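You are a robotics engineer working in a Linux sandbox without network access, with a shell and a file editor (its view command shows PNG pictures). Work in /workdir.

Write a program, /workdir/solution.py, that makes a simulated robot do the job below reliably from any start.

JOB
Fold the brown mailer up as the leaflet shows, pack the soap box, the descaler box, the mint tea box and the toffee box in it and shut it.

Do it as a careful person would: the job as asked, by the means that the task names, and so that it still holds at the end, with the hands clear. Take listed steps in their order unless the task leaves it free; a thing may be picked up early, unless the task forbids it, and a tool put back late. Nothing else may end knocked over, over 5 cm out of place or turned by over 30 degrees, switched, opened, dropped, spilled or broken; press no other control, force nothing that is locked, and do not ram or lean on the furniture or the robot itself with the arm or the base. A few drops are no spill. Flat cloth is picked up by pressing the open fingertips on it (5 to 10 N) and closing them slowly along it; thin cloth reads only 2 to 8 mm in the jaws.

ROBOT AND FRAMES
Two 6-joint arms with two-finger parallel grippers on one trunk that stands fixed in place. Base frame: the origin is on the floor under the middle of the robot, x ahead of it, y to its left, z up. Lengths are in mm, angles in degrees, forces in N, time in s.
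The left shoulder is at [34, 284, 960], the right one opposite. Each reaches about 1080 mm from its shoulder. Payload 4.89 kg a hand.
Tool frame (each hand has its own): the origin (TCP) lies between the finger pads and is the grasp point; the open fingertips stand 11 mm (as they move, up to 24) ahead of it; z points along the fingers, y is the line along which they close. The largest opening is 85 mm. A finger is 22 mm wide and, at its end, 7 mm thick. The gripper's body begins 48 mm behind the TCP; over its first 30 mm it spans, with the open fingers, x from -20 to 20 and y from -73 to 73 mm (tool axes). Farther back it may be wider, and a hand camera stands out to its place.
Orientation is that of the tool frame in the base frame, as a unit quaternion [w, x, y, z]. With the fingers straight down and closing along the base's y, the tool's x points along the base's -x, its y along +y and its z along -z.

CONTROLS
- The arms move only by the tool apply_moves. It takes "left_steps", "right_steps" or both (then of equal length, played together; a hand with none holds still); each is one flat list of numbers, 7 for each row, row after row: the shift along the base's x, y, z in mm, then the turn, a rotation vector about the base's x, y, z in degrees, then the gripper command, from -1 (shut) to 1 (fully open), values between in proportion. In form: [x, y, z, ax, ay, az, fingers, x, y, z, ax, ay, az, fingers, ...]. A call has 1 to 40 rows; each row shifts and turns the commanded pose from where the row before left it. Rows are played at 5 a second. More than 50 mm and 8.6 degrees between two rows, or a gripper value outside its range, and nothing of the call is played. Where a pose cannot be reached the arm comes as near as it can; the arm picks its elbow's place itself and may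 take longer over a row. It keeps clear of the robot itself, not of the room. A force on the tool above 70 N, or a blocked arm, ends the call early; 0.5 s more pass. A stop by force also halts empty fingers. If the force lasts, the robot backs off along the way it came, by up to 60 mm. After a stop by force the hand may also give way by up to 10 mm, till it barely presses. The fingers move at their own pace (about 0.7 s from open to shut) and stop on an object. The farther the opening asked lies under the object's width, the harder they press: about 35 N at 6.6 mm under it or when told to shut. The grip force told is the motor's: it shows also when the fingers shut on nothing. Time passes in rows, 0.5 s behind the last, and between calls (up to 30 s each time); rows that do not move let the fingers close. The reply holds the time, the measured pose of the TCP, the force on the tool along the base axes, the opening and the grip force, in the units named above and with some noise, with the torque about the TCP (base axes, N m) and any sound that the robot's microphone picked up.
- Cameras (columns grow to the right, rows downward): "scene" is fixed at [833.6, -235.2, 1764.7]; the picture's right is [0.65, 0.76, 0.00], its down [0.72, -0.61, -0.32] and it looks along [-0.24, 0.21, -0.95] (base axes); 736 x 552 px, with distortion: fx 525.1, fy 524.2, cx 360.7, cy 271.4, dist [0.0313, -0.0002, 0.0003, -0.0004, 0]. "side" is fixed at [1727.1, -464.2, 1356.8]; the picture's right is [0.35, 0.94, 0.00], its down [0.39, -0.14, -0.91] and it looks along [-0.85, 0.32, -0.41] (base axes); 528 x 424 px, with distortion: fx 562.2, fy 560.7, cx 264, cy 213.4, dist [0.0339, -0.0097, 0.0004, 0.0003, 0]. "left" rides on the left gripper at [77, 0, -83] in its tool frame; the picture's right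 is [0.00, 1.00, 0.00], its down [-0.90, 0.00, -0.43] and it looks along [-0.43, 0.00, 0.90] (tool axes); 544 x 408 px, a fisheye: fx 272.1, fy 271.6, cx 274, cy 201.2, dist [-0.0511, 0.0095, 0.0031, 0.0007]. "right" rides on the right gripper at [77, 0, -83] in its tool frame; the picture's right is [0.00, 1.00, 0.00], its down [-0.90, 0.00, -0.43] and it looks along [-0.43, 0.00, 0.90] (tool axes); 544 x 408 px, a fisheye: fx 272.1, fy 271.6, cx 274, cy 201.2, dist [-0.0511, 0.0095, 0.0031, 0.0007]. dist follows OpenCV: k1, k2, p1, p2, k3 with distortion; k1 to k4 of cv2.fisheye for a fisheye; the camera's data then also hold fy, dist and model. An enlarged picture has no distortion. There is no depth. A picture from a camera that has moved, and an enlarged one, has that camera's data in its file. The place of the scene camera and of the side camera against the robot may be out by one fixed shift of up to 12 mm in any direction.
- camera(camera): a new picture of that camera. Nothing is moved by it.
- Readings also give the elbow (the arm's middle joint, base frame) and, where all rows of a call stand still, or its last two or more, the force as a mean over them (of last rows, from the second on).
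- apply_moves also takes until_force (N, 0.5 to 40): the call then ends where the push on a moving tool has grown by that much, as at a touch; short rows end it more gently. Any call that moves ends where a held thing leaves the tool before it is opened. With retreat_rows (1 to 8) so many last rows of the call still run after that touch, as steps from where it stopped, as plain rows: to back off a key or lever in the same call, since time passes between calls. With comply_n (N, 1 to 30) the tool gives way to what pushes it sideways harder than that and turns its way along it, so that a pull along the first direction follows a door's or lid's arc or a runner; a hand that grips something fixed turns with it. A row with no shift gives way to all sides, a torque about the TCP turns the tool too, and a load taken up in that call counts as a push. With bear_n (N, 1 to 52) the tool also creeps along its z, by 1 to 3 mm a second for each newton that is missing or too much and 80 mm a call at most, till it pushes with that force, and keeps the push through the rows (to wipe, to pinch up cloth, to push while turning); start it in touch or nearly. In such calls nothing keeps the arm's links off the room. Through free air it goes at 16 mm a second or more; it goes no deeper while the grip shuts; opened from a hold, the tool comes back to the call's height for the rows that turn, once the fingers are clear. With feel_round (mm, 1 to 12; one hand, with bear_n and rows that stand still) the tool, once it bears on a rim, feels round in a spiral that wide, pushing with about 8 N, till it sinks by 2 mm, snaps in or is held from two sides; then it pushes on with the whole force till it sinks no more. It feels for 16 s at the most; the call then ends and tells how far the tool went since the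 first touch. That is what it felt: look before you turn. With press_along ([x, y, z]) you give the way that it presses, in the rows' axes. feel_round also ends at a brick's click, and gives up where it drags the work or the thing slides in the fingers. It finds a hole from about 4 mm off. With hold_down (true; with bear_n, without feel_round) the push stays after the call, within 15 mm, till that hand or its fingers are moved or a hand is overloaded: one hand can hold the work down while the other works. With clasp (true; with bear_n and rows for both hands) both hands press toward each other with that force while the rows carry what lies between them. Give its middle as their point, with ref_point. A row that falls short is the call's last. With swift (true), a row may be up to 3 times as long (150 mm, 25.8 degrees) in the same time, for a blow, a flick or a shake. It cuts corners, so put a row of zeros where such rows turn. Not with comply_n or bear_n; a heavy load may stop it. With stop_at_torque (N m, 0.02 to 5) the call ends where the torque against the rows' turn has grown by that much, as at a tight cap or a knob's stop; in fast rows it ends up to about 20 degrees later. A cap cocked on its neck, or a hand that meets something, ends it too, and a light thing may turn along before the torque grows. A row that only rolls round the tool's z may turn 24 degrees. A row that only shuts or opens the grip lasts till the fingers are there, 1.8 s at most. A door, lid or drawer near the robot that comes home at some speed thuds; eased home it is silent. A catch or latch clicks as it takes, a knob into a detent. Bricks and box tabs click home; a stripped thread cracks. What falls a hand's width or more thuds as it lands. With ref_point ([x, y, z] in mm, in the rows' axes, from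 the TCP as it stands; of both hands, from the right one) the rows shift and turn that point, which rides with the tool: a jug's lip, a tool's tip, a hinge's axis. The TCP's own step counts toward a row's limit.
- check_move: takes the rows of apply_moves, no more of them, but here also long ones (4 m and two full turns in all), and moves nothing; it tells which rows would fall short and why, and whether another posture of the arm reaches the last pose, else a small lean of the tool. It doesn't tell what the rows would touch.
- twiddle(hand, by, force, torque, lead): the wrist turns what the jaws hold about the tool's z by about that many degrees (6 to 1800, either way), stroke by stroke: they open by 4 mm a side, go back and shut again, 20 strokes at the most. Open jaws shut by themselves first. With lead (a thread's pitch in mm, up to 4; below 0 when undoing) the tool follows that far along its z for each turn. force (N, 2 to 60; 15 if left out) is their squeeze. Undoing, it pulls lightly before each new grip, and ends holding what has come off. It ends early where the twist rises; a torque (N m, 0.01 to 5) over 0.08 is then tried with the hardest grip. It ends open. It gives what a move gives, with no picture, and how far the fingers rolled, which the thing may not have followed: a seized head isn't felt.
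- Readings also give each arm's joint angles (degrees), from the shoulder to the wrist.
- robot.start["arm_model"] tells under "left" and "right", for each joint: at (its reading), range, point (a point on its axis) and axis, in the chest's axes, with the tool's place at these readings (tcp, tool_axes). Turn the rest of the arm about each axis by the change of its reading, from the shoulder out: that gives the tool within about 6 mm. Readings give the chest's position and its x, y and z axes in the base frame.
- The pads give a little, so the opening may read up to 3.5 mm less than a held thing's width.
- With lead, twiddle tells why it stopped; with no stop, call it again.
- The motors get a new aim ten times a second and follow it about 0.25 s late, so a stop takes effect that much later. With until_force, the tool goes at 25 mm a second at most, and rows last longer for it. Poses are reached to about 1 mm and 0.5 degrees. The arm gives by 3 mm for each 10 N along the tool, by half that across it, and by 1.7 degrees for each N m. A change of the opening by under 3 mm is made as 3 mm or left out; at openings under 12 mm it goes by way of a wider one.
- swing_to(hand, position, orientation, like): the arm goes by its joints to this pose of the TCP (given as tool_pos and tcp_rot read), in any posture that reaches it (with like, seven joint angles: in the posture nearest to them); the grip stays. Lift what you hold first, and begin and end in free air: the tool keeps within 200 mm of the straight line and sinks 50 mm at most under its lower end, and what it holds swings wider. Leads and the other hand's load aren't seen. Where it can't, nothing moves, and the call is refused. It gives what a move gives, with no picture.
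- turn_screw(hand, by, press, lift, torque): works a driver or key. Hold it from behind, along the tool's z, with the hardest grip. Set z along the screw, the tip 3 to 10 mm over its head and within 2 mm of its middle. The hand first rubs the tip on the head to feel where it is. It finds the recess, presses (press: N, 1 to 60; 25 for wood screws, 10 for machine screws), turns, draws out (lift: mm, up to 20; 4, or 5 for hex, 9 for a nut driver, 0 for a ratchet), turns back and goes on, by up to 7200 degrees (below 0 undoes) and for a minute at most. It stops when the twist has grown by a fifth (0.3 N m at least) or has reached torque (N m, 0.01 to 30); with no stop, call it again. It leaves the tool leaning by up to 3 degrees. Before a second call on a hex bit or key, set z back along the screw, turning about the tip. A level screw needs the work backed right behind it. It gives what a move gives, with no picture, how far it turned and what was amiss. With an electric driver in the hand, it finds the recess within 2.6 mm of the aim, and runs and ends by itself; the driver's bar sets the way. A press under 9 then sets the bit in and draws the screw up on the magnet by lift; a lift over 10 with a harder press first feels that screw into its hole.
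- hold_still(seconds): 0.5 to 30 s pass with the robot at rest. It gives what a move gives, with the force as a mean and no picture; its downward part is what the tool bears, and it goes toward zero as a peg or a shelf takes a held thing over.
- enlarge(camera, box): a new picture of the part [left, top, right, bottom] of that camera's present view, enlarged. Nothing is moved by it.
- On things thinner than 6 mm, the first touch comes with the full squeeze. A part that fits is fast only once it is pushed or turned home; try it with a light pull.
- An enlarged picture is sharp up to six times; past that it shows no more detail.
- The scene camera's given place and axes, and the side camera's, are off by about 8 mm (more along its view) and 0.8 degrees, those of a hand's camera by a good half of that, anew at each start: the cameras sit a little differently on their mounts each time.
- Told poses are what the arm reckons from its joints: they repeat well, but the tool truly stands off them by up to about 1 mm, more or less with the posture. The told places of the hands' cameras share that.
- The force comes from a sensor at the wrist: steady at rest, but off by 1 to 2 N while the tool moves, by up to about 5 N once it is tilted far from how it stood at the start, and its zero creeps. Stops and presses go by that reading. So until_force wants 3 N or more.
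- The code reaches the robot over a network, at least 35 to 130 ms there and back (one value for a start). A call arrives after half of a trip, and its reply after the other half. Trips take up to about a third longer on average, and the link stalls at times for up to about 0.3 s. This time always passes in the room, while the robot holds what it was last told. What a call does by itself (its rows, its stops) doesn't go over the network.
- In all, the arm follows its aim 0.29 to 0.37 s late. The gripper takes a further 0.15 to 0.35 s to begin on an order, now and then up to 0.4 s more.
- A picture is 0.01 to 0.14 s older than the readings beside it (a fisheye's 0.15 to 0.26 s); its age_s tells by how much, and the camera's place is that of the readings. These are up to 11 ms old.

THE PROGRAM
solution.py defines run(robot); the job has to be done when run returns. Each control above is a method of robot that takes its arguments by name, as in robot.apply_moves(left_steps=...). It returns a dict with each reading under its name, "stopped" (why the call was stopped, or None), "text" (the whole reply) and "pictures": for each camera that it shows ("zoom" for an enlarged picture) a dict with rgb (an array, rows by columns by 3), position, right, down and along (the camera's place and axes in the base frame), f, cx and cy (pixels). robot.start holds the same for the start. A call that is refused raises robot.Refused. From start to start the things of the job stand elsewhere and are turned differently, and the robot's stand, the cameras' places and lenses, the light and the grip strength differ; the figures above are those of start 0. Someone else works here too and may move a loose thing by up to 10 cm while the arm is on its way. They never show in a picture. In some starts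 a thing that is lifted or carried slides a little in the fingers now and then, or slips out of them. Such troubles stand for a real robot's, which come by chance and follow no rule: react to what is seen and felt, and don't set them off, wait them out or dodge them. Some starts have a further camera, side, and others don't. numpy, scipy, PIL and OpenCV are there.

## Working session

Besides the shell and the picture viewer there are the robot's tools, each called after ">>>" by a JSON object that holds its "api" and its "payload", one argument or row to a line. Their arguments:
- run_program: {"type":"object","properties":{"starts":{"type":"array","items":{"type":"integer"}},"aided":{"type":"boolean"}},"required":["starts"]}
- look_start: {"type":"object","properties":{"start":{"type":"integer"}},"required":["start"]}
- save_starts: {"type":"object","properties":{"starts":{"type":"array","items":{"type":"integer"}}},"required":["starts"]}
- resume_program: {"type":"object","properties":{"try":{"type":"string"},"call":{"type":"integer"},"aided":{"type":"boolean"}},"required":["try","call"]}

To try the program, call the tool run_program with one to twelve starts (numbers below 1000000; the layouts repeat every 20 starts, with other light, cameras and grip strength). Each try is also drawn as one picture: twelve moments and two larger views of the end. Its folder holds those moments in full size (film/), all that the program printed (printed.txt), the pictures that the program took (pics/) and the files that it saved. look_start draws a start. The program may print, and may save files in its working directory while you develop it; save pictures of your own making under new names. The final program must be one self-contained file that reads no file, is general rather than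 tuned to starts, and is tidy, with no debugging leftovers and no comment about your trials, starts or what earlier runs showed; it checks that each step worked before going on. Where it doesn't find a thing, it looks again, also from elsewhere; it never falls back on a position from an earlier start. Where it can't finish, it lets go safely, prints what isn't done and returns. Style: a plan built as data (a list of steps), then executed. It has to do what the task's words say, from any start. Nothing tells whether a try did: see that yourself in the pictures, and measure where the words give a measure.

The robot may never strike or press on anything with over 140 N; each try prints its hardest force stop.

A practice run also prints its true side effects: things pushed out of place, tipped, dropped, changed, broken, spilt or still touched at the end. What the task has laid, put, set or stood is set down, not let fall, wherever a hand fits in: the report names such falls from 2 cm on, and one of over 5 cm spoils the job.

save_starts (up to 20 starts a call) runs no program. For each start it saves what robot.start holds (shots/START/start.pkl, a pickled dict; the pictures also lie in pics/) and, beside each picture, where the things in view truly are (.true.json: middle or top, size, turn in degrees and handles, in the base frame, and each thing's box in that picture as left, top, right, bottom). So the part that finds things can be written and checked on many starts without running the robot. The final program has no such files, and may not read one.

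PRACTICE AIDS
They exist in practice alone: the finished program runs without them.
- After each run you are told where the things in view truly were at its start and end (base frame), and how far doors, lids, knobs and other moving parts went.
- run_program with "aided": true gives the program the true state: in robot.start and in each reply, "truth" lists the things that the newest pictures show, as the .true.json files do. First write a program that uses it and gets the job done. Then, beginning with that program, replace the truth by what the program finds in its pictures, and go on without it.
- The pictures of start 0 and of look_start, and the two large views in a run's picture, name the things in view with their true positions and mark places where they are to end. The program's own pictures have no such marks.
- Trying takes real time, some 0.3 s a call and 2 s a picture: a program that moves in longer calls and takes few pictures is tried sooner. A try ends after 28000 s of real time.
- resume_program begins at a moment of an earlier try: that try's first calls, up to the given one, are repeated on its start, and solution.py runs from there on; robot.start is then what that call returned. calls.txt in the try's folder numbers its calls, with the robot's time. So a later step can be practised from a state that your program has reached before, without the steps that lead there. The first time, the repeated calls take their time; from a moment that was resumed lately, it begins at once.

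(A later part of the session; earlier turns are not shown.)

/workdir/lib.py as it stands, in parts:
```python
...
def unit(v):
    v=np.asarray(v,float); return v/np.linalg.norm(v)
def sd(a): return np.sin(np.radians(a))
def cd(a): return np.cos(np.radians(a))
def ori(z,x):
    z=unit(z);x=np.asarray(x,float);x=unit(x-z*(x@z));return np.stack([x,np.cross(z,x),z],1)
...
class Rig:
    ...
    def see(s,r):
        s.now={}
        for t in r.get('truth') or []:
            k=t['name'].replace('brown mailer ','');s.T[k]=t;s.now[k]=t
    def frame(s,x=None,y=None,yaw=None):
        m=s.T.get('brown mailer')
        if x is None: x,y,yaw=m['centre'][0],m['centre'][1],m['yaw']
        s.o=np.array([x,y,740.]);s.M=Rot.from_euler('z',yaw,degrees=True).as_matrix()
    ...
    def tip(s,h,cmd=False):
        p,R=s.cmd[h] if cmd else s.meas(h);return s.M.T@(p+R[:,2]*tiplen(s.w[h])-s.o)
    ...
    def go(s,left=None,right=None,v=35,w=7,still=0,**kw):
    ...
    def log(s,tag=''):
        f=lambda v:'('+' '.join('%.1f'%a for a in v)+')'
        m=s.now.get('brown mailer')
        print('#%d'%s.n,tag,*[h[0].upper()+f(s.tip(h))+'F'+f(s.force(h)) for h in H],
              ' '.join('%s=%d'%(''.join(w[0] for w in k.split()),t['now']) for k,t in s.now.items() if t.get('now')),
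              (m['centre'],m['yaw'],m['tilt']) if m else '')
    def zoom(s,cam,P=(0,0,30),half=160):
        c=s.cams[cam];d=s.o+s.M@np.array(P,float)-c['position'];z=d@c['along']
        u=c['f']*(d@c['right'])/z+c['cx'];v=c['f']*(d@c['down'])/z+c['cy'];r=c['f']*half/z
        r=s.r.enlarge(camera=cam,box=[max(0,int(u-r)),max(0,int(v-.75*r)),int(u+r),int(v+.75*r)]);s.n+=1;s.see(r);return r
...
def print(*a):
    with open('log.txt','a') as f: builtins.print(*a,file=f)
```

```bash
cd /workdir; sed -i "s/if t.get('now')),/if abs(t.get('now',0))>=1),/" lib.py; cat > exp.py <<'E'
def curve(g,x=40):
    for a in (60,90,120,140,160):
        zz=40 if a<=90 else 48*sd(a)
        yy=-59-11-1.5-(60*cd(a) if a<=90 else 48*cd(a))
        g.go(right=[((x,min(yy,-45),42 if a>60 else 20),),((x,yy,zz+2),)],v=15,still=4);g.log('a%d'%a);print(g.last.get('right_mean force'))
        g.go(right=[((x,yy-20,50),),((x,-135,40),),((x,-138,8),)],v=25,still=3);g.log('  free');print(g.last.get('right_mean force'))
    g.r.hold_still(seconds=4);g.n+=1
    g.zoom('side',(40,-120,60),120);g.log('later')
def run(robot):
    g=Rig(robot);g.cams=robot.start['pictures'];g.frame()
    mode={628:'A',675:'B',694:'C',594:'D'}[int(g.o[0])]
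    RL=ori([0,-sd(25),-cd(25)],[0,1,0]);RR=ori([0,0,-1],[0,-1,0])
    P=np.array([40,-134,0.5])
    if mode=='D': RR=ori([0,0,-1],[-1,0,0]);P=np.array([240,0,.5])
    if mode=='C': RR=ori([0,sd(40),-cd(40)],[0,-1,0]);P=np.array([-70,-140,-22])
    g.go(left=[(g.tip('left')+[0,-120,30],),((0,35,120),RL,0),((0,35,10),)],right=[(g.tip('right'),),(P+[0,0,120],RR,0),(P,)],v=45,w=8);g.log('above')
    g.go(left=[(g.tip('left',1),)],still=5,bear_n=35,press_along=[0,0,-1],hold_down=True);g.log('hold')
    if mode=='A':
        d=list(g.M[:,1])
        g.go(right=[(g.tip('right',1),)],still=6,bear_n=14,press_along=d);g.log('edge')
        x,y,z=g.tip('right',1)
        g.go(right=[((x,y+60*(1-cd(a)),z+60*sd(a)),) for a in (5,12,20,30,40,50,60)],v=20);g.log('lift')
        g.zoom('side',(40,-120,60),120)
        g.go(right=[((40,-138,50),),((40,-138,8),)]);g.log('free')
        curve(g)
    if mode=='B':
        g.go(right=[((40,-125.5,.5),)],still=1);g.log('edge')
        x,y,z=g.tip('right',1)
        for a in (4,8,12,16,20,25,30,35,40,50):
            g.go(right=[((x,y+60*(1-cd(a)),z+60*sd(a)),)],v=6);g.log('lift')
            if a in (8,20): g.zoom('side',(40,-120,20),50)
        g.go(right=[((40,-138,50),),((40,-138,8),)]);g.log('free')
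    if mode=='C':
        for z in (0,10,20,30):
            g.go(right=[((-70,-140,-22),),((-70,-116,-22),),((-70,-116,0),),((-70,-116+z*.6,z),)],v=15,still=4);g.log('up');print(g.last.get('right_mean force'))
            g.go(right=[((-70,-116,0),),((-70,-116,-22),)],v=15,still=4);g.log('free');print(g.last.get('right_mean force'))
        g.go(right=[((-70,-116,0),),((-70,-95,30),),((-70,-80,35),ori([0,0,-1],[0,-1,0]))],v=15);g.log('up')
        curve(g,-70)
    if mode=='D':
        d=list(-g.M[:,0])
        g.go(right=[(g.tip('right',1),)],still=7,bear_n=5,press_along=d);g.log('edge')
        x,y,z=g.tip('right',1)
        for A in ((2,5),(10,),(15,20),(25,30),(35,40,45),(50,55,60)):
            g.go(right=[((x-126*(1-cd(a)),y,z+126*sd(a)),) for a in A],v=20);g.log('lift')
        g.zoom('scene',(140,0,30),120);g.log()
        g.go(right=[((250,0,110),)]);g.log('free')
E
cat lib.py exp.py > solution.py
```

```text
(no output)
```

>>> {"api": "run_program", "payload": {
  "starts": [16,9,4,15],
  "aided": true
}}

```text
start 16: the program ran to its end; ended at 46 s after 18 calls; force stops 0; side effects: welcome is still touched; picture: runs/006_start16/film.png
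truly, at the start (base frame, mm): brown mailer middle [628.0, -80.0, 741.0], turned -2.0 degrees; soap box middle [338.0, -109.0, 749.0], turned 53.0 degrees; brown mailer inside top [628.0, -76.0, 743.0], turned -2.0 degrees; descaler box middle [402.0, 107.0, 748.0], turned -167.0 degrees; mint tea box middle [937.0, -102.0, 749.0], turned -131.0 degrees; toffee box middle [902.0, 95.0, 748.0], turned 140.0 degrees; leaflet middle [682.0, 317.0, 873.0], turned -6.0 degrees; brown mailer tuck flap middle [636.0, 182.0, 741.0], turned to -0.0 degrees (shut 90.0, open 0.0); brown mailer right front ear middle [746.0, -172.0, 741.0], turned to -0.0 degrees (shut 90.0, open 0.0); brown mailer front wall middle [625.0, -169.0, 741.0], turned to 0.0 degrees (shut 90.0, open 0.0); brown mailer lid middle [633.0, 98.0, 741.0], turned to -0.0 degrees (shut 90.0, open 0.0); brown mailer left lid wing middle [524.0, 102.0, 741.0], turned to 0.0 degrees (shut 90.0, open 0.0); brown mailer right lid wing middle [743.0, 95.0, 741.0], turned to 0.0 degrees (shut 90.0, open 0.0); brown mailer left front ear middle [504.0, -164.0, 741.0], turned to -0.0 degrees (shut 90.0, open 0.0); brown mailer back wall middle [631.0, 10.0, 741.0], turned to -0.0 degrees (shut 90.0, open 0.0); brown mailer right outer wall middle [757.0, -84.0, 741.0], turned to -0.0 degrees (shut 90.0, open 0.0)
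truly, at the end (base frame, mm): brown mailer middle [631.0, -78.0, 741.0], turned -1.0 degrees; soap box middle [338.0, -109.0, 749.0], turned 53.0 degrees; brown mailer inside top [631.0, -74.0, 743.0], turned -1.0 degrees; descaler box middle [402.0, 107.0, 748.0], turned -167.0 degrees; mint tea box middle [937.0, -102.0, 749.0], turned -131.0 degrees; toffee box middle [902.0, 95.0, 748.0], turned 140.0 degrees; brown mailer back wall middle [632.0, 12.0, 742.0], turned to 0.1 degrees (shut 90.0, open 0.0); brown mailer front wall middle [630.0, -141.0, 771.0], turned to 82.1 degrees (shut 90.0, open 0.0); brown mailer right front ear middle [748.0, -155.0, 769.0], turned to -27.6 degrees (shut 90.0, open 0.0); brown mailer right back ear middle [753.0, 8.0, 742.0], turned to 0.1 degrees (shut 90.0, open 0.0); brown mailer left back ear middle [511.0, 12.0, 742.0], turned to 0.2 degrees (shut 90.0, open 0.0); brown mailer lid middle [633.0, 99.0, 742.0], turned to -0.1 degrees (shut 90.0, open 0.0); brown mailer right outer wall middle [760.0, -80.0, 742.0], turned to 0.0 degrees (shut 90.0, open 0.0); brown mailer left outer wall middle [502.0, -76.0, 742.0], turned to 0.2 degrees (shut 90.0, open 0.0); brown mailer left front ear middle [511.0, -151.0, 769.0], turned to -27.6 degrees (shut 90.0, open 0.0); brown mailer right wall top middle [794.0, -80.0, 742.0], turned to -0.0 degrees (shut 90.0, open 0.0)
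truly, parts that move: brown mailer tuck flap turns from 90 (shut) to 0 (open) degrees: -0 at the start, -0 to -0 on the way, -0 at the end; brown mailer right front ear turns from 90 (shut) to 0 (open) degrees: -0 at the start, -56.3 to -0 on the way, -27.6 at the end; brown mailer front wall turns from 90 (shut) to 0 (open) degrees: 0 at the start, 0 to 155 on the way, 82.1 at the end; brown mailer lid turns from 90 (shut) to 0 (open) degrees: -0 at the start, -0.1 to -0 on the way, -0.1 at the end; brown mailer left lid wing turns from 90 (shut) to 0 (open) degrees: 0 at the start, 0 to 0 on the way, 0 at the end; brown mailer right lid wing turns from 90 (shut) to 0 (open) degrees: 0 at the start, 0 to 0 on the way, 0 at the end; brown mailer left front ear turns from 90 (shut) to 0 (open) degrees: -0 at the start, -56.3 to -0 on the way, -27.6 at the end; brown mailer back wall turns from 90 (shut) to 0 (open) degrees: -0 at the start, -0 to 0.1 on the way, 0.1 at the end

start 9: the program ran to its end; ended at 19 s after 16 calls; force stops 0; side effects: welcome is still touched; picture: runs/006_start9/film.png
truly, at the start (base frame, mm): brown mailer middle [675.0, -65.0, 741.0], turned -20.0 degrees; soap box middle [447.0, -163.0, 749.0], turned 67.0 degrees; brown mailer inside top [677.0, -62.0, 743.0], turned -20.0 degrees; descaler box middle [363.0, 83.0, 748.0], turned -143.0 degrees; mint tea box middle [1002.0, -89.0, 749.0], turned -147.0 degrees; toffee box middle [996.0, 62.0, 748.0], turned -132.0 degrees; leaflet middle [686.0, 348.0, 873.0], turned 0.0 degrees; brown mailer front wall middle [644.0, -149.0, 741.0], turned to 0.0 degrees (shut 90.0, open 0.0); brown mailer left lid wing middle [635.0, 140.0, 741.0], turned to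 0.0 degrees (shut 90.0, open 0.0); brown mailer tuck flap middle [766.0, 180.0, 741.0], turned to -0.0 degrees (shut 90.0, open 0.0); brown mailer right front ear middle [758.0, -190.0, 741.0], turned to -0.0 degrees (shut 90.0, open 0.0); brown mailer left front ear middle [531.0, -106.0, 741.0], turned to -0.0 degrees (shut 90.0, open 0.0); brown mailer lid middle [737.0, 101.0, 741.0], turned to -0.0 degrees (shut 90.0, open 0.0); brown mailer left back ear middle [592.0, 59.0, 741.0], turned to 0.0 degrees (shut 90.0, open 0.0); brown mailer right outer wall middle [796.0, -110.0, 741.0], turned to -0.0 degrees (shut 90.0, open 0.0); brown mailer right wall top middle [828.0, -122.0, 741.0], turned to 0.0 degrees (shut 90.0, open 0.0)
truly, at the end (base frame, mm): brown mailer middle [677.0, -65.0, 741.0], turned -20.0 degrees; soap box middle [447.0, -163.0, 749.0], turned 67.0 degrees; brown mailer inside top [679.0, -61.0, 743.0], turned -20.0 degrees; descaler box middle [363.0, 83.0, 748.0], turned -143.0 degrees; mint tea box middle [1002.0, -89.0, 749.0], turned -147.0 degrees; toffee box middle [996.0, 62.0, 748.0], turned -132.0 degrees; brown mailer back wall middle [708.0, 19.0, 741.0], turned to 0.0 degrees (shut 90.0, open 0.0); brown mailer front wall middle [647.0, -149.0, 742.0], turned to -0.0 degrees (shut 90.0, open 0.0); brown mailer right front ear middle [761.0, -189.0, 742.0], turned to -0.0 degrees (shut 90.0, open 0.0); brown mailer left back ear middle [593.0, 59.0, 742.0], turned to 0.0 degrees (shut 90.0, open 0.0); brown mailer right back ear middle [821.0, -24.0, 742.0], turned to 0.0 degrees (shut 90.0, open 0.0); brown mailer lid middle [738.0, 102.0, 742.0], turned to -0.0 degrees (shut 90.0, open 0.0); brown mailer left outer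 wall middle [556.0, -21.0, 742.0], turned to 0.0 degrees (shut 90.0, open 0.0); brown mailer right outer wall middle [798.0, -109.0, 742.0], turned to 0.0 degrees (shut 90.0, open 0.0); brown mailer left front ear middle [533.0, -106.0, 742.0], turned to 0.0 degrees (shut 90.0, open 0.0); brown mailer left wall top middle [524.0, -9.0, 742.0], turned to -0.0 degrees (shut 90.0, open 0.0)
truly, parts that move: brown mailer front wall turns from 90 (shut) to 0 (open) degrees: 0 at the start, 0 to 10.1 on the way, -0 at the end; brown mailer left lid wing turns from 90 (shut) to 0 (open) degrees: 0 at the start, 0 to 0 on the way, 0 at the end; brown mailer tuck flap turns from 90 (shut) to 0 (open) degrees: -0 at the start, -0 to -0 on the way, -0 at the end; brown mailer right front ear turns from 90 (shut) to 0 (open) degrees: -0 at the start, -0 to -0 on the way, -0 at the end; brown mailer left front ear turns from 90 (shut) to 0 (open) degrees: -0 at the start, -0 to -0 on the way, 0 at the end; brown mailer lid turns from 90 (shut) to 0 (open) degrees: -0 at the start, -0 to -0 on the way, -0 at the end; brown mailer left back ear turns from 90 (shut) to 0 (open) degrees: 0 at the start, 0 to 0 on the way, 0 at the end; brown mailer right outer wall turns from 90 (shut) to 0 (open) degrees: -0 at the start, -0 to -0 on the way, 0 at the end

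start 4: the program ran to its end; ended at 63 s after 23 calls; force stops 0; side effects: welcome is still touched; picture: runs/006_start4/film.png
truly, at the start (base frame, mm): brown mailer middle [694.0, -76.0, 741.0], turned 14.0 degrees; soap box middle [371.0, -41.0, 749.0], turned -128.0 degrees; brown mailer inside top [693.0, -72.0, 743.0], turned 14.0 degrees; descaler box middle [467.0, 12.0, 748.0], turned -18.0 degrees; mint tea box middle [889.0, 86.0, 749.0], turned -73.0 degrees; toffee box middle [986.0, 129.0, 748.0], turned -45.0 degrees; leaflet middle [645.0, 394.0, 873.0], turned -2.0 degrees; brown mailer tuck flap middle [631.0, 178.0, 741.0], turned to -0.0 degrees (shut 90.0, open 0.0); brown mailer right lid wing middle [758.0, 124.0, 741.0], turned to 0.0 degrees (shut 90.0, open 0.0); brown mailer lid middle [651.0, 97.0, 741.0], turned to -0.0 degrees (shut 90.0, open 0.0); brown mailer left front ear middle [598.0, -190.0, 741.0], turned to -0.0 degrees (shut 90.0, open 0.0); brown mailer left lid wing middle [545.0, 71.0, 741.0], turned to 0.0 degrees (shut 90.0, open 0.0); brown mailer front wall middle [716.0, -162.0, 741.0], turned to 0.0 degrees (shut 90.0, open 0.0); brown mailer left outer wall middle [569.0, -107.0, 741.0], turned to -0.0 degrees (shut 90.0, open 0.0); brown mailer left wall top middle [536.0, -115.0, 741.0], turned to 0.0 degrees (shut 90.0, open 0.0); brown mailer left inner wall middle [504.0, -123.0, 741.0], turned to 0.0 degrees (shut 90.0, open 0.0)
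truly, at the end (base frame, mm): brown mailer middle [696.0, -76.0, 741.0], turned 14.0 degrees; soap box middle [371.0, -41.0, 749.0], turned -128.0 degrees; brown mailer inside top [695.0, -72.0, 743.0], turned 14.0 degrees; descaler box middle [467.0, 12.0, 748.0], turned -18.0 degrees; mint tea box middle [889.0, 86.0, 749.0], turned -73.0 degrees; toffee box middle [986.0, 129.0, 748.0], turned -45.0 degrees; brown mailer back wall middle [674.0, 11.0, 742.0], turned to 0.1 degrees (shut 90.0, open 0.0); brown mailer left front ear middle [596.0, -174.0, 769.0], turned to -16.8 degrees (shut 90.0, open 0.0); brown mailer front wall middle [711.0, -138.0, 771.0], turned to 79.6 degrees (shut 90.0, open 0.0); brown mailer left back ear middle [557.0, -19.0, 742.0], turned to 0.1 degrees (shut 90.0, open 0.0); brown mailer right back ear middle [792.0, 39.0, 742.0], turned to 0.1 degrees (shut 90.0, open 0.0); brown mailer lid middle [654.0, 97.0, 742.0], turned to -0.1 degrees (shut 90.0, open 0.0); brown mailer left outer wall middle [570.0, -106.0, 742.0], turned to 0.1 degrees (shut 90.0, open 0.0); brown mailer right outer wall middle [821.0, -45.0, 742.0], turned to 0.1 degrees (shut 90.0, open 0.0); brown mailer right front ear middle [829.0, -117.0, 769.0], turned to -16.8 degrees (shut 90.0, open 0.0); brown mailer left wall top middle [537.0, -114.0, 742.0], turned to -0.0 degrees (shut 90.0, open 0.0)
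truly, parts that move: brown mailer tuck flap turns from 90 (shut) to 0 (open) degrees: -0 at the start, -0 to -0 on the way, -0 at the end; brown mailer right lid wing turns from 90 (shut) to 0 (open) degrees: 0 at the start, 0 to 0 on the way, 0 at the end; brown mailer lid turns from 90 (shut) to 0 (open) degrees: -0 at the start, -0.2 to -0 on the way, -0.1 at the end; brown mailer left front ear turns from 90 (shut) to 0 (open) degrees: -0 at the start, -38.1 to -0 on the way, -16.8 at the end; brown mailer left lid wing turns from 90 (shut) to 0 (open) degrees: 0 at the start, 0 to 0 on the way, 0 at the end; brown mailer front wall turns from 90 (shut) to 0 (open) degrees: 0 at the start, 0 to 150 on the way, 79.6 at the end; brown mailer left outer wall turns from 90 (shut) to 0 (open) degrees: -0 at the start, -0 to 0.3 on the way, 0.1 at the end; brown mailer left wall top turns from 90 (shut) to 0 (open) degrees: 0 at the start, 0 to 0 on the way, -0 at the end

start 15: the program ran to its end; ended at 19 s after 11 calls; force stops 0; side effects: welcome is still touched; picture: runs/006_start15/film.png
truly, at the start (base frame, mm): brown mailer middle [594.0, -103.0, 741.0], turned -8.0 degrees; soap box middle [427.0, 129.0, 749.0], turned 32.0 degrees; brown mailer inside top [595.0, -99.0, 743.0], turned -8.0 degrees; descaler box middle [278.0, -99.0, 748.0], turned 69.0 degrees; mint tea box middle [969.0, -142.0, 749.0], turned 171.0 degrees; toffee box middle [893.0, 63.0, 748.0], turned -83.0 degrees; leaflet middle [577.0, 334.0, 873.0], turned 4.0 degrees; brown mailer left lid wing middle [511.0, 90.0, 741.0], turned to 0.0 degrees (shut 90.0, open 0.0); brown mailer tuck flap middle [632.0, 156.0, 741.0], turned to -0.0 degrees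 (shut 90.0, open 0.0); brown mailer lid middle [620.0, 73.0, 741.0], turned to -0.0 degrees (shut 90.0, open 0.0); brown mailer left front ear middle [462.0, -173.0, 741.0], turned to -0.0 degrees (shut 90.0, open 0.0); brown mailer front wall middle [582.0, -191.0, 741.0], turned to 0.0 degrees (shut 90.0, open 0.0); brown mailer left back ear middle [487.0, 2.0, 741.0], turned to 0.0 degrees (shut 90.0, open 0.0); brown mailer left outer wall middle [467.0, -84.0, 741.0], turned to -0.0 degrees (shut 90.0, open 0.0); brown mailer back wall middle [607.0, -14.0, 741.0], turned to -0.0 degrees (shut 90.0, open 0.0); brown mailer left wall top middle [433.0, -79.0, 741.0], turned to 0.0 degrees (shut 90.0, open 0.0)
truly, at the end (base frame, mm): brown mailer middle [595.0, -103.0, 741.0], turned -8.0 degrees; soap box middle [427.0, 129.0, 749.0], turned 32.0 degrees; brown mailer inside top [595.0, -99.0, 743.0], turned -8.0 degrees; descaler box middle [278.0, -99.0, 748.0], turned 69.0 degrees; mint tea box middle [969.0, -142.0, 749.0], turned 171.0 degrees; toffee box middle [893.0, 63.0, 748.0], turned -83.0 degrees; brown mailer back wall middle [608.0, -14.0, 741.0], turned to 0.0 degrees (shut 90.0, open 0.0); brown mailer right back ear middle [727.0, -33.0, 741.0], turned to 0.0 degrees (shut 90.0, open 0.0); brown mailer left back ear middle [488.0, 2.0, 742.0], turned to 0.0 degrees (shut 90.0, open 0.0); brown mailer lid middle [620.0, 73.0, 742.0], turned to -0.0 degrees (shut 90.0, open 0.0); brown mailer front wall middle [582.0, -191.0, 742.0], turned to -0.0 degrees (shut 90.0, open 0.0); brown mailer right outer wall middle [723.0, -122.0, 742.0], turned to 0.9 degrees (shut 90.0, open 0.0); brown mailer left outer wall middle [467.0, -84.0, 742.0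], turned to 0.0 degrees (shut 90.0, open 0.0); brown mailer right inner wall middle [789.0, -131.0, 742.0], turned to -0.6 degrees (shut 90.0, open 0.0); brown mailer right wall top middle [756.0, -126.0, 742.0], turned to -0.8 degrees (shut 90.0, open 0.0); brown mailer left wall top middle [434.0, -80.0, 742.0], turned to -0.0 degrees (shut 90.0, open 0.0)
truly, parts that move: brown mailer left lid wing turns from 90 (shut) to 0 (open) degrees: 0 at the start, 0 to 0 on the way, 0 at the end; brown mailer tuck flap turns from 90 (shut) to 0 (open) degrees: -0 at the start, -0 to -0 on the way, -0 at the end; brown mailer lid turns from 90 (shut) to 0 (open) degrees: -0 at the start, -0 to -0 on the way, -0 at the end; brown mailer left front ear turns from 90 (shut) to 0 (open) degrees: -0 at the start, -0 to -0 on the way, -0 at the end; brown mailer front wall turns from 90 (shut) to 0 (open) degrees: 0 at the start, 0 to 0 on the way, -0 at the end; brown mailer left back ear turns from 90 (shut) to 0 (open) degrees: 0 at the start, 0 to 0 on the way, 0 at the end; brown mailer left outer wall turns from 90 (shut) to 0 (open) degrees: -0 at the start, -0 to -0 on the way, 0 at the end; brown mailer back wall turns from 90 (shut) to 0 (open) degrees: -0 at the start, -0 to -0 on the way, 0 at the end
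```

```bash
cd /workdir; for d in $(ls -d runs/* | tail -4); do echo $d; cat $d/log.txt | sed 's/L([^R]*R(/R(/'; ls $d/pics | grep zoom.png; done
```

```text
runs/006_start15
#1 above R(240.2 0.2 0.6)F(0.2 0.3 0.4)  ([594.0, -103.0, 741.0], -8.0, 0)
#2 hold R(239.2 0.4 0.6)F(0.3 0.5 0.4)  ([595.0, -103.0, 741.0], -8.0, 0)
#3 edge R(236.4 0.8 1.6)F(4.7 1.8 0.0)  ([595.0, -103.0, 741.0], -8.0, 0)
#4 lift R(235.4 0.6 12.9)F(5.6 1.4 0.3) riw=2 rwt=3 row=2 ([595.0, -103.0, 741.0], -8.0, 0)
#5 lift R(233.8 0.8 22.9)F(3.9 0.7 0.1) riw=4 rwt=4 row=5 ([595.0, -103.0, 741.0], -8.0, 0)
#6 lift R(227.2 0.4 43.7)F(3.8 0.1 0.1) riw=9 rwt=9 row=10 ([595.0, -103.0, 741.0], -8.0, 0)
#7 lift R(217.9 0.7 63.2)F(-0.1 0.5 -0.1)  ([595.0, -103.0, 741.0], -8.0, 0)
#8 lift R(198.4 0.7 89.1)F(0.3 0.0 0.0)  ([595.0, -103.0, 741.0], -8.0, 0)
#9 lift R(172.1 0.4 109.1)F(0.3 0.2 0.4)  ([595.0, -103.0, 741.0], -8.0, 0)
#10  R(172.1 0.4 109.1)F(0.3 0.2 0.4)  ([595.0, -103.0, 741.0], -8.0, 0)
#11 free R(248.3 -0.8 108.9)F(0.2 0.1 -0.1)  ([595.0, -103.0, 741.0], -8.0, 0)
012_zoom.png
runs/006_start16
#1 above R(40.7 -134.2 0.5)F(0.8 -0.4 0.7)  ([628.0, -80.0, 741.0], -2.0, 0)
#2 hold R(39.7 -134.7 0.9)F(0.1 0.2 0.4)  ([628.0, -80.0, 741.0], -2.0, 0)
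#3 edge R(40.9 -130.0 1.9)F(1.0 -13.1 1.5)  ([629.0, -79.0, 741.0], -2.0, 0)
#4 lift R(40.5 -95.7 52.8)F(0.9 0.3 1.2) fw=24 ([629.0, -79.0, 741.0], -2.0, 0)
#6 free R(39.3 -133.5 6.8)F(0.8 -0.4 0.0) fw=24 ([629.0, -79.0, 741.0], -2.0, 0)
#7 a60 R(39.5 -97.5 39.4)F(0.2 -2.9 -1.9) fw=62 ([630.0, -78.0, 741.0], -1.0, 0)
[0.0, -2.93, -1.68]
#8   free R(39.6 -133.5 6.3)F(0.6 -0.1 0.7) fw=29 ([630.0, -78.0, 741.0], -1.0, 0)
[0.61, 0.11, 0.4]
#9 a90 R(39.7 -67.6 39.7)F(0.4 -5.2 -2.8) fw=92 ([630.0, -78.0, 742.0], -1.0, 0)
[-0.05, -4.93, -2.65]
#10   free R(39.6 -133.1 7.0)F(0.4 -0.4 0.6) fw=46 ([630.0, -78.0, 741.0], -1.0, 0)
[0.37, -0.43, 0.38]
#11 a120 R(40.1 -43.0 42.5)F(0.8 -3.2 1.0) fw=122 ([630.0, -78.0, 741.0], -1.0, 0)
[0.57, -3.32, 0.85]
#12   free R(39.6 -133.0 7.0)F(0.3 0.1 0.4) fw=64 ([630.0, -78.0, 741.0], -1.0, 0)
[0.32, -0.07, 0.28]
#13 a140 R(40.1 -32.6 33.5)F(-0.3 -7.8 3.3) fw=139 rfe=-8 lfe=-8 ([630.0, -78.0, 741.0], -1.0, 0)
[-0.45, -8.25, 3.58]
#14   free R(39.5 -133.3 7.7)F(0.1 -0.1 0.4) fw=73 ([630.0, -78.0, 741.0], -1.0, 0)
[0.22, -0.02, 0.35]
#15 a160 R(40.5 -24.9 22.3)F(-3.6 -10.4 8.7) fw=155 rfe=-56 lfe=-56 ([631.0, -78.0, 741.0], -1.0, 0)
[-5.83, -17.02, 17.0]
#16   free R(40.2 -133.4 8.2)F(-0.1 0.4 1.1) fw=82 rfe=-27 lfe=-27 ([631.0, -78.0, 741.0], -1.0, 0)
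[-0.03, 0.09, 0.87]
#18 later R(40.2 -133.4 8.2)F(-0.1 0.4 1.1) fw=82 rfe=-27 lfe=-27 ([631.0, -78.0, 741.0], -1.0, 0)
007_zoom.png
025_zoom.png
runs/006_start4
#1 above R(-69.5 -139.8 -22.1)F(-0.2 -0.0 -0.6)  ([694.0, -76.0, 741.0], 14.0, 0)
#2 hold R(-70.0 -139.6 -21.5)F(0.5 0.2 -0.5)  ([694.0, -76.0, 741.0], 14.0, 0)
#3 up R(-70.6 -117.8 -0.6)F(-1.1 -6.3 -3.9) fw=14 ([694.0, -76.0, 742.0], 14.0, 0)
[0.5, -6.57, -3.8]
#4 free R(-70.5 -119.1 -19.6)F(-1.5 -8.2 3.6) fw=1 ([695.0, -76.0, 741.0], 14.0, 0)
[-0.54, -8.15, 6.54]
#5 up R(-70.6 -112.6 9.9)F(-1.8 -7.4 -1.8) fw=26 ([695.0, -76.0, 742.0], 14.0, 0)
[-0.09, -7.77, -2.02]
#6 free R(-70.6 -119.0 -19.7)F(-1.2 -7.8 3.5) fw=10 ([695.0, -76.0, 741.0], 14.0, 0)
[-0.48, -7.47, 7.81]
#7 up R(-70.3 -105.5 19.8)F(-0.5 -5.8 -2.6) fw=38 ([695.0, -76.0, 742.0], 14.0, 0)
[0.48, -5.7, -2.44]
#8 free R(-69.7 -119.5 -19.6)F(-1.1 -9.6 3.2) fw=16 ([695.0, -76.0, 741.0], 14.0, 0)
[-0.32, -8.9, 8.0]
#9 up R(-70.4 -98.4 29.6)F(-0.9 -2.4 -4.5) bw=1 fw=46 ([695.0, -76.0, 743.0], 14.0, 2)
[1.66, -2.0, -4.18]
#10 free R(-69.4 -119.5 -20.1)F(-1.2 -8.2 2.7) fw=21 ([695.0, -76.0, 741.0], 14.0, 0)
[0.25, -7.63, 6.17]
#11 up R(-69.9 -80.6 36.8)F(-1.4 -3.9 1.5) fw=81 ([695.0, -76.0, 741.0], 14.0, 0)
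#12 a60 R(-69.7 -101.8 42.1)F(-0.6 -2.0 -0.1) fw=59 ([695.0, -76.0, 741.0], 14.0, 0)
[0.55, -1.39, -1.12]
#13   free R(-69.1 -137.5 8.1)F(0.4 -0.1 -0.4) fw=38 ([695.0, -76.0, 741.0], 14.0, 0)
[0.51, -0.26, -0.4]
#14 a90 R(-69.3 -72.0 41.7)F(-0.1 -2.8 -2.2) fw=89 ([695.0, -76.0, 742.0], 14.0, 0)
[0.62, -2.78, -2.05]
#15   free R(-69.2 -138.3 8.2)F(0.4 0.3 0.3) fw=45 ([695.0, -76.0, 741.0], 14.0, 0)
[0.5, 0.15, 0.19]
#16 a120 R(-68.8 -49.1 44.2)F(-0.4 -3.1 -0.3) fw=117 ([695.0, -76.0, 741.0], 14.0, 0)
[0.77, -3.38, -0.28]
#17   free R(-69.1 -138.2 8.6)F(0.1 0.4 0.5) fw=61 ([695.0, -76.0, 741.0], 14.0, 0)
[0.3, 0.18, 0.22]
#18 a140 R(-68.7 -36.7 34.7)F(-1.7 -5.7 1.8) lfe=-3 fw=136 ([695.0, -76.0, 741.0], 14.0, 0)
[0.07, -6.15, 1.72]
#19   free R(-68.5 -138.9 9.1)F(-0.1 -0.3 0.2) lfe=-1 fw=71 rfe=-1 ([696.0, -76.0, 741.0], 14.0, 0)
[0.33, -0.24, 0.21]
#20 a160 R(-68.3 -30.1 25.4)F(-5.2 -10.4 13.2) lfe=-38 fw=150 ([696.0, -76.0, 741.0], 14.0, 0)
[-2.63, -14.24, 17.13]
#21   free R(-68.2 -138.3 9.4)F(0.0 0.5 0.5) lfe=-16 fw=79 rfe=-16 ([696.0, -76.0, 741.0], 14.0, 0)
[-0.02, 0.3, 0.29]
#23 later R(-68.2 -138.3 9.4)F(0.0 0.5 0.5) lfe=-16 fw=79 rfe=-16 ([696.0, -76.0, 741.0], 14.0, 0)
033_zoom.png
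runs/006_start9
#1 above R(38.9 -133.6 0.5)F(0.3 0.5 -0.1)  ([675.0, -65.0, 741.0], -20.0, 0)
#2 hold R(38.8 -133.8 1.4)F(0.7 0.6 0.6)  ([676.0, -66.0, 741.0], -20.0, 0)
#3 edge R(39.8 -130.0 2.2)F(0.9 -12.0 1.2)  ([676.0, -65.0, 741.0], -20.0, 0)
#4 lift R(40.4 -129.5 5.1)F(1.6 -11.7 -0.8) fw=2 ([677.0, -65.0, 741.0], -20.0, 0)
#5 lift R(40.3 -128.7 9.1)F(3.8 -8.9 -1.4) fw=6 ([677.0, -65.0, 741.0], -20.0, 0)
#7 lift R(40.4 -128.2 12.9)F(3.6 -8.8 -1.4) fw=10 ([677.0, -65.0, 742.0], -20.0, 0)
#8 lift R(39.2 -123.5 17.5)F(0.1 -0.1 0.3)  ([677.0, -65.0, 741.0], -20.0, 0)
#9 lift R(38.9 -122.4 21.1)F(-0.1 0.7 0.4)  ([677.0, -65.0, 741.0], -20.0, 0)
#11 lift R(39.1 -120.1 26.4)F(-0.0 0.4 0.6)  ([677.0, -65.0, 741.0], -20.0, 0)
#12 lift R(39.1 -117.9 31.2)F(0.4 -0.2 0.0)  ([677.0, -65.0, 741.0], -20.0, 0)
#13 lift R(39.1 -115.2 34.9)F(0.6 -0.1 -0.3)  ([677.0, -65.0, 741.0], -20.0, 0)
#14 lift R(39.5 -111.9 39.1)F(0.1 0.4 -0.1)  ([677.0, -65.0, 741.0], -20.0, 0)
#15 lift R(39.7 -104.2 46.4)F(-0.0 0.1 -0.1)  ([677.0, -65.0, 741.0], -20.0, 0)
#16 free R(39.4 -138.2 8.2)F(-0.3 0.1 0.5)  ([677.0, -65.0, 741.0], -20.0, 0)
007_zoom.png
012_zoom.png
```

```bash
cd /workdir
cat > exp.py <<'E'
def run(robot):
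    g=Rig(robot);g.cams=robot.start['pictures'];g.frame()
    mode={628:'A',675:'B',694:'C',594:'D'}[int(g.o[0])]
    if mode=='D':
        c=g.cams['side'];g.frame(600,-100,0)
        P=np.array([100,-100,330]);d=c['position']-(g.o+P+[0,0,100]);d=unit(d)
        z=unit(np.array([0,0,-1.])+d*d[2]);side=np.cross(z,d)
        for x,w in ((-d,0),(-d,85),(side,0),(d*.999+side*.05,0)):
            g.go(right=[(P,ori(z,x),w)],v=45,w=8,still=2);g.log();print(g.last['text'])
            g.zoom('side',P-z*90,150)
            if w==0:g.zoom('side',P-z*190,320)
        return
    RL=ori([0,-sd(25),-cd(25)],[0,1,0]);RR=ori([0,-sd(2),-cd(2)],[0,-1,0])
    P=np.array([40,-134,0])
    g.go(left=[(g.tip('left')+[0,-120,30],),((0,35,120),RL,0),((0,35,10),)],right=[(g.tip('right'),),(P+[0,0,120],RR,0),(P+[0,0,5],),(P,)],v=45,w=8);g.log('above')
    g.go(left=[(g.tip('left',1),)],still=5,bear_n=35,press_along=[0,0,-1],hold_down=True);g.log('hold')
    g.go(right=[((40,-134,-1.5),),((40,-131,-1.5),),((40,-125.5,-1.5),)],still=1);g.log('edge')
    g.go(right=[((40,-125.5+60*(1-cd(a)),-1.5+60*sd(a)),) for a in (5,12,20,30,40,45)],v=20);g.log('lift')
    g.go(right=[((40,-135,25),),((40,-135,3),)],v=20);g.log('free')
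    g.go(right=[((40,-127,3),),((40,-122,10),),((40,-110,25),),((40,-90,38),),((40,-60,42),)],v=20);g.log('up')
    def fold(a,t=0):
        g.go(right=[((40,-60,42),),((40,-45,42),),((40,-71.5-48*cd(a),48*sd(a)+2),)],v=25,still=3);g.log('a%d'%a);print(g.last.get('right_mean force'))
        for i in range(t):
            g.last=robot.hold_still(seconds=5);g.n+=1;g.see(g.last);g.log('held')
        g.go(right=[((40,-70,45),),((40,-120,40),)],v=25);g.log('  free')
    if mode=='A':
        fold(130);fold(130);fold(130);fold(130,3)
        for i in range(2): g.last=robot.hold_still(seconds=8);g.n+=1;g.see(g.last);g.log('rest')
    else:
        fold(165)
        g.zoom('side',(40,-60,30),130)
        t=g.T['front wall']['now'];u=np.array([0,-cd(t),sd(t)]);n=np.array([0,sd(t),cd(t)])
        def ear(a,r=40): return np.array([94.8,-59,1.5])+u*25+(r*cd(a)+12*sd(a))*np.array([1,0,0])+(r*sd(a)-12*cd(a))*n
        g.go(right=[((135,-120,40),ori([-sd(20),0,-cd(20)],[0,-1,0])),(ear(-50),)])
        for A in (0,90,140):
            g.go(right=[(ear(a),) for a in np.linspace(-30,A,6)],v=25);g.log('ear%d'%A)
            g.go(right=[(ear(a),) for a in np.linspace(A,-40,6)],v=25);g.log('  free')
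E
cat lib.py exp.py > solution.py; for b in osmesa egl; do MUJOCO_GL=$b python3 -c "
import mujoco
m=mujoco.MjModel.from_xml_string('<mujoco><worldbody><geom size=\"1\"/></worldbody></mujoco>');r=mujoco.Renderer(m);print('ok')" 2>&1 | tail -1; done; which gcc cc g++; python3 -c "import numba"
```

```text
AttributeError: 'NoneType' object has no attribute 'glGetError'
AttributeError: 'NoneType' object has no attribute 'eglQueryString'which: no gcc in (/usr/local/sbin:/usr/local/bin:/usr/sbin:/usr/bin:/sbin:/bin)
which: no cc in (/usr/local/sbin:/usr/local/bin:/usr/sbin:/usr/bin:/sbin:/bin)
which: no g++ in (/usr/local/sbin:/usr/local/bin:/usr/sbin:/usr/bin:/sbin:/bin)
Traceback (most recent call last):
  File "<string>", line 1, in <module>
    import numba
ModuleNotFoundError: No module named 'numba'
```

>>> {"api": "run_program", "payload": {
  "starts": [16,9,15],
  "aided": true
}}

```text
start 16: the program ran to its end; ended at 64 s after 19 calls; force stops 0; side effects: welcome is still touched; picture: runs/007_start16/film.png
truly, at the start (base frame, mm): brown mailer middle [628.0, -80.0, 741.0], turned -2.0 degrees; soap box middle [338.0, -109.0, 749.0], turned 53.0 degrees; brown mailer inside top [628.0, -76.0, 743.0], turned -2.0 degrees; descaler box middle [402.0, 107.0, 748.0], turned -167.0 degrees; mint tea box middle [937.0, -102.0, 749.0], turned -131.0 degrees; toffee box middle [902.0, 95.0, 748.0], turned 140.0 degrees; leaflet middle [682.0, 317.0, 873.0], turned -6.0 degrees; brown mailer tuck flap middle [636.0, 182.0, 741.0], turned to -0.0 degrees (shut 90.0, open 0.0); brown mailer right front ear middle [746.0, -172.0, 741.0], turned to -0.0 degrees (shut 90.0, open 0.0); brown mailer front wall middle [625.0, -169.0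, 741.0], turned to 0.0 degrees (shut 90.0, open 0.0); brown mailer lid middle [633.0, 98.0, 741.0], turned to -0.0 degrees (shut 90.0, open 0.0); brown mailer left lid wing middle [524.0, 102.0, 741.0], turned to 0.0 degrees (shut 90.0, open 0.0); brown mailer right lid wing middle [743.0, 95.0, 741.0], turned to 0.0 degrees (shut 90.0, open 0.0); brown mailer left front ear middle [504.0, -164.0, 741.0], turned to -0.0 degrees (shut 90.0, open 0.0); brown mailer back wall middle [631.0, 10.0, 741.0], turned to -0.0 degrees (shut 90.0, open 0.0); brown mailer right outer wall middle [757.0, -84.0, 741.0], turned to -0.0 degrees (shut 90.0, open 0.0)
truly, at the end (base frame, mm): brown mailer middle [630.0, -80.0, 741.0], turned -1.0 degrees; soap box middle [338.0, -109.0, 749.0], turned 53.0 degrees; brown mailer inside top [630.0, -76.0, 743.0], turned -1.0 degrees; descaler box middle [402.0, 107.0, 748.0], turned -167.0 degrees; mint tea box middle [937.0, -102.0, 749.0], turned -131.0 degrees; toffee box middle [902.0, 95.0, 748.0], turned 140.0 degrees; brown mailer back wall middle [632.0, 10.0, 741.0], turned to 0.0 degrees (shut 90.0, open 0.0); brown mailer front wall middle [628.0, -146.0, 771.0], turned to 75.4 degrees (shut 90.0, open 0.0); brown mailer right front ear middle [750.0, -149.0, 770.0], turned to -0.0 degrees (shut 90.0, open 0.0); brown mailer right back ear middle [753.0, 6.0, 742.0], turned to 0.0 degrees (shut 90.0, open 0.0); brown mailer left back ear middle [511.0, 12.0, 742.0], turned to 0.0 degrees (shut 90.0, open 0.0); brown mailer lid middle [634.0, 98.0, 742.0], turned to -0.0 degrees (shut 90.0, open 0.0); brown mailer right outer wall middle [759.0, -83.0, 742.0], turned to 0.0 degrees (shut 90.0, open 0.0); brown mailer left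 outer wall middle [501.0, -76.0, 742.0], turned to 0.0 degrees (shut 90.0, open 0.0); brown mailer left front ear middle [507.0, -143.0, 770.0], turned to 0.0 degrees (shut 90.0, open 0.0); brown mailer right wall top middle [793.0, -84.0, 742.0], turned to -0.0 degrees (shut 90.0, open 0.0)
truly, parts that move: brown mailer tuck flap turns from 90 (shut) to 0 (open) degrees: -0 at the start, -0 to -0 on the way, -0 at the end; brown mailer right front ear turns from 90 (shut) to 0 (open) degrees: -0 at the start, -0 to -0 on the way, -0 at the end; brown mailer front wall turns from 90 (shut) to 0 (open) degrees: 0 at the start, 0 to 128.3 on the way, 75.4 at the end; brown mailer lid turns from 90 (shut) to 0 (open) degrees: -0 at the start, -0 to -0 on the way, -0 at the end; brown mailer left lid wing turns from 90 (shut) to 0 (open) degrees: 0 at the start, 0 to 0 on the way, 0 at the end; brown mailer right lid wing turns from 90 (shut) to 0 (open) degrees: 0 at the start, 0 to 0 on the way, 0 at the end; brown mailer left front ear turns from 90 (shut) to 0 (open) degrees: -0 at the start, -0 to -0 on the way, 0 at the end; brown mailer back wall turns from 90 (shut) to 0 (open) degrees: -0 at the start, -0 to 0.1 on the way, 0 at the end

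start 9: the program ran to its end; ended at 33 s after 16 calls; force stops 0; side effects: welcome is still touched; picture: runs/007_start9/film.png
truly, at the start (base frame, mm): brown mailer middle [675.0, -65.0, 741.0], turned -20.0 degrees; soap box middle [447.0, -163.0, 749.0], turned 67.0 degrees; brown mailer inside top [677.0, -62.0, 743.0], turned -20.0 degrees; descaler box middle [363.0, 83.0, 748.0], turned -143.0 degrees; mint tea box middle [1002.0, -89.0, 749.0], turned -147.0 degrees; toffee box middle [996.0, 62.0, 748.0], turned -132.0 degrees; leaflet middle [686.0, 348.0, 873.0], turned 0.0 degrees; brown mailer front wall middle [644.0, -149.0, 741.0], turned to 0.0 degrees (shut 90.0, open 0.0); brown mailer left lid wing middle [635.0, 140.0, 741.0], turned to 0.0 degrees (shut 90.0, open 0.0); brown mailer tuck flap middle [766.0, 180.0, 741.0], turned to -0.0 degrees (shut 90.0, open 0.0); brown mailer right front ear middle [758.0, -190.0, 741.0], turned to -0.0 degrees (shut 90.0, open 0.0); brown mailer left front ear middle [531.0, -106.0, 741.0], turned to -0.0 degrees (shut 90.0, open 0.0); brown mailer lid middle [737.0, 101.0, 741.0], turned to -0.0 degrees (shut 90.0, open 0.0); brown mailer left back ear middle [592.0, 59.0, 741.0], turned to 0.0 degrees (shut 90.0, open 0.0); brown mailer right outer wall middle [796.0, -110.0, 741.0], turned to -0.0 degrees (shut 90.0, open 0.0); brown mailer right wall top middle [828.0, -122.0, 741.0], turned to 0.0 degrees (shut 90.0, open 0.0)
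truly, at the end (base frame, mm): brown mailer middle [679.0, -64.0, 741.0], turned -19.0 degrees; soap box middle [447.0, -163.0, 749.0], turned 67.0 degrees; brown mailer inside top [680.0, -60.0, 743.0], turned -19.0 degrees; descaler box middle [363.0, 83.0, 748.0], turned -143.0 degrees; mint tea box middle [1002.0, -89.0, 749.0], turned -147.0 degrees; toffee box middle [996.0, 62.0, 748.0], turned -132.0 degrees; brown mailer back wall middle [709.0, 20.0, 741.0], turned to 0.0 degrees (shut 90.0, open 0.0); brown mailer right front ear middle [761.0, -135.0, 775.0], turned to 76.4 degrees (shut 90.0, open 0.0); brown mailer front wall middle [657.0, -125.0, 771.0], turned to 78.7 degrees (shut 90.0, open 0.0); brown mailer right outer wall middle [800.0, -107.0, 742.0], turned to 0.0 degrees (shut 90.0, open 0.0); brown mailer right wall top middle [832.0, -119.0, 742.0], turned to -0.0 degrees (shut 90.0, open 0.0); brown mailer left back ear middle [594.0, 59.0, 742.0], turned to 0.0 degrees (shut 90.0, open 0.0); brown mailer right back ear middle [822.0, -22.0, 742.0], turned to 0.0 degrees (shut 90.0, open 0.0); brown mailer right inner wall middle [864.0, -130.0, 742.0], turned to -0.0 degrees (shut 90.0, open 0.0); brown mailer lid middle [738.0, 103.0, 742.0], turned to -0.0 degrees (shut 90.0, open 0.0); brown mailer left outer wall middle [557.0, -21.0, 742.0], turned to 0.1 degrees (shut 90.0, open 0.0)
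truly, parts that move: brown mailer front wall turns from 90 (shut) to 0 (open) degrees: 0 at the start, 0 to 154.1 on the way, 78.7 at the end; brown mailer left lid wing turns from 90 (shut) to 0 (open) degrees: 0 at the start, 0 to 0 on the way, 0 at the end; brown mailer tuck flap turns from 90 (shut) to 0 (open) degrees: -0 at the start, -0 to -0 on the way, -0 at the end; brown mailer right front ear turns from 90 (shut) to 0 (open) degrees: -0 at the start, -51.8 to 149.5 on the way, 76.4 at the end; brown mailer left front ear turns from 90 (shut) to 0 (open) degrees: -0 at the start, -51.8 to -0 on the way, -28.7 at the end; brown mailer lid turns from 90 (shut) to 0 (open) degrees: -0 at the start, -0 to -0 on the way, -0 at the end; brown mailer left back ear turns from 90 (shut) to 0 (open) degrees: 0 at the start, 0 to 0 on the way, 0 at the end; brown mailer right outer wall turns from 90 (shut) to 0 (open) degrees: -0 at the start, -0 to -0 on the way, 0 at the end

start 15: the program ran to its end; ended at 12 s after 11 calls; force stops 0; side effects: none; picture: runs/007_start15/film.png
truly, at the start (base frame, mm): brown mailer middle [594.0, -103.0, 741.0], turned -8.0 degrees; soap box middle [427.0, 129.0, 749.0], turned 32.0 degrees; brown mailer inside top [595.0, -99.0, 743.0], turned -8.0 degrees; descaler box middle [278.0, -99.0, 748.0], turned 69.0 degrees; mint tea box middle [969.0, -142.0, 749.0], turned 171.0 degrees; toffee box middle [893.0, 63.0, 748.0], turned -83.0 degrees; leaflet middle [577.0, 334.0, 873.0], turned 4.0 degrees; brown mailer left lid wing middle [511.0, 90.0, 741.0], turned to 0.0 degrees (shut 90.0, open 0.0); brown mailer tuck flap middle [632.0, 156.0, 741.0], turned to -0.0 degrees (shut 90.0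, open 0.0); brown mailer lid middle [620.0, 73.0, 741.0], turned to -0.0 degrees (shut 90.0, open 0.0); brown mailer left front ear middle [462.0, -173.0, 741.0], turned to -0.0 degrees (shut 90.0, open 0.0); brown mailer front wall middle [582.0, -191.0, 741.0], turned to 0.0 degrees (shut 90.0, open 0.0); brown mailer left back ear middle [487.0, 2.0, 741.0], turned to 0.0 degrees (shut 90.0, open 0.0); brown mailer left outer wall middle [467.0, -84.0, 741.0], turned to -0.0 degrees (shut 90.0, open 0.0); brown mailer back wall middle [607.0, -14.0, 741.0], turned to -0.0 degrees (shut 90.0, open 0.0); brown mailer left wall top middle [433.0, -79.0, 741.0], turned to 0.0 degrees (shut 90.0, open 0.0)
truly, at the end (base frame, mm): brown mailer middle [594.0, -103.0, 741.0], turned -8.0 degrees; soap box middle [427.0, 129.0, 749.0], turned 32.0 degrees; brown mailer inside top [595.0, -99.0, 743.0], turned -8.0 degrees; descaler box middle [278.0, -99.0, 748.0], turned 69.0 degrees; mint tea box middle [969.0, -142.0, 749.0], turned 171.0 degrees; toffee box middle [893.0, 63.0, 748.0], turned -83.0 degrees; leaflet middle [577.0, 334.0, 873.0], turned 4.0 degrees; brown mailer left lid wing middle [511.0, 90.0, 741.0], turned to 0.0 degrees (shut 90.0, open 0.0); brown mailer tuck flap middle [632.0, 156.0, 741.0], turned to -0.0 degrees (shut 90.0, open 0.0); brown mailer lid middle [620.0, 73.0, 741.0], turned to -0.0 degrees (shut 90.0, open 0.0); brown mailer left back ear middle [487.0, 2.0, 741.0], turned to 0.0 degrees (shut 90.0, open 0.0); brown mailer back wall middle [607.0, -14.0, 741.0], turned to -0.0 degrees (shut 90.0, open 0.0); brown mailer right front ear middle [702.0, -207.0, 741.0], turned to -0.0 degrees (shut 90.0, open 0.0); brown mailer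 right lid wing middle [728.0, 58.0, 741.0], turned to 0.0 degrees (shut 90.0, open 0.0); brown mailer right outer wall middle [722.0, -121.0, 741.0], turned to -0.0 degrees (shut 90.0, open 0.0); brown mailer right wall top middle [756.0, -126.0, 741.0], turned to 0.0 degrees (shut 90.0, open 0.0)
truly, parts that move: brown mailer left lid wing turns from 90 (shut) to 0 (open) degrees: 0 at the start, 0 to 0 on the way, 0 at the end; brown mailer tuck flap turns from 90 (shut) to 0 (open) degrees: -0 at the start, -0 to -0 on the way, -0 at the end; brown mailer lid turns from 90 (shut) to 0 (open) degrees: -0 at the start, -0 to -0 on the way, -0 at the end; brown mailer left front ear turns from 90 (shut) to 0 (open) degrees: -0 at the start, -0 to -0 on the way, -0 at the end; brown mailer front wall turns from 90 (shut) to 0 (open) degrees: 0 at the start, 0 to 0 on the way, 0 at the end; brown mailer left back ear turns from 90 (shut) to 0 (open) degrees: 0 at the start, 0 to 0 on the way, 0 at the end; brown mailer left outer wall turns from 90 (shut) to 0 (open) degrees: -0 at the start, -0 to -0 on the way, -0 at the end; brown mailer back wall turns from 90 (shut) to 0 (open) degrees: -0 at the start, -0 to -0 on the way, -0 at the end
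```

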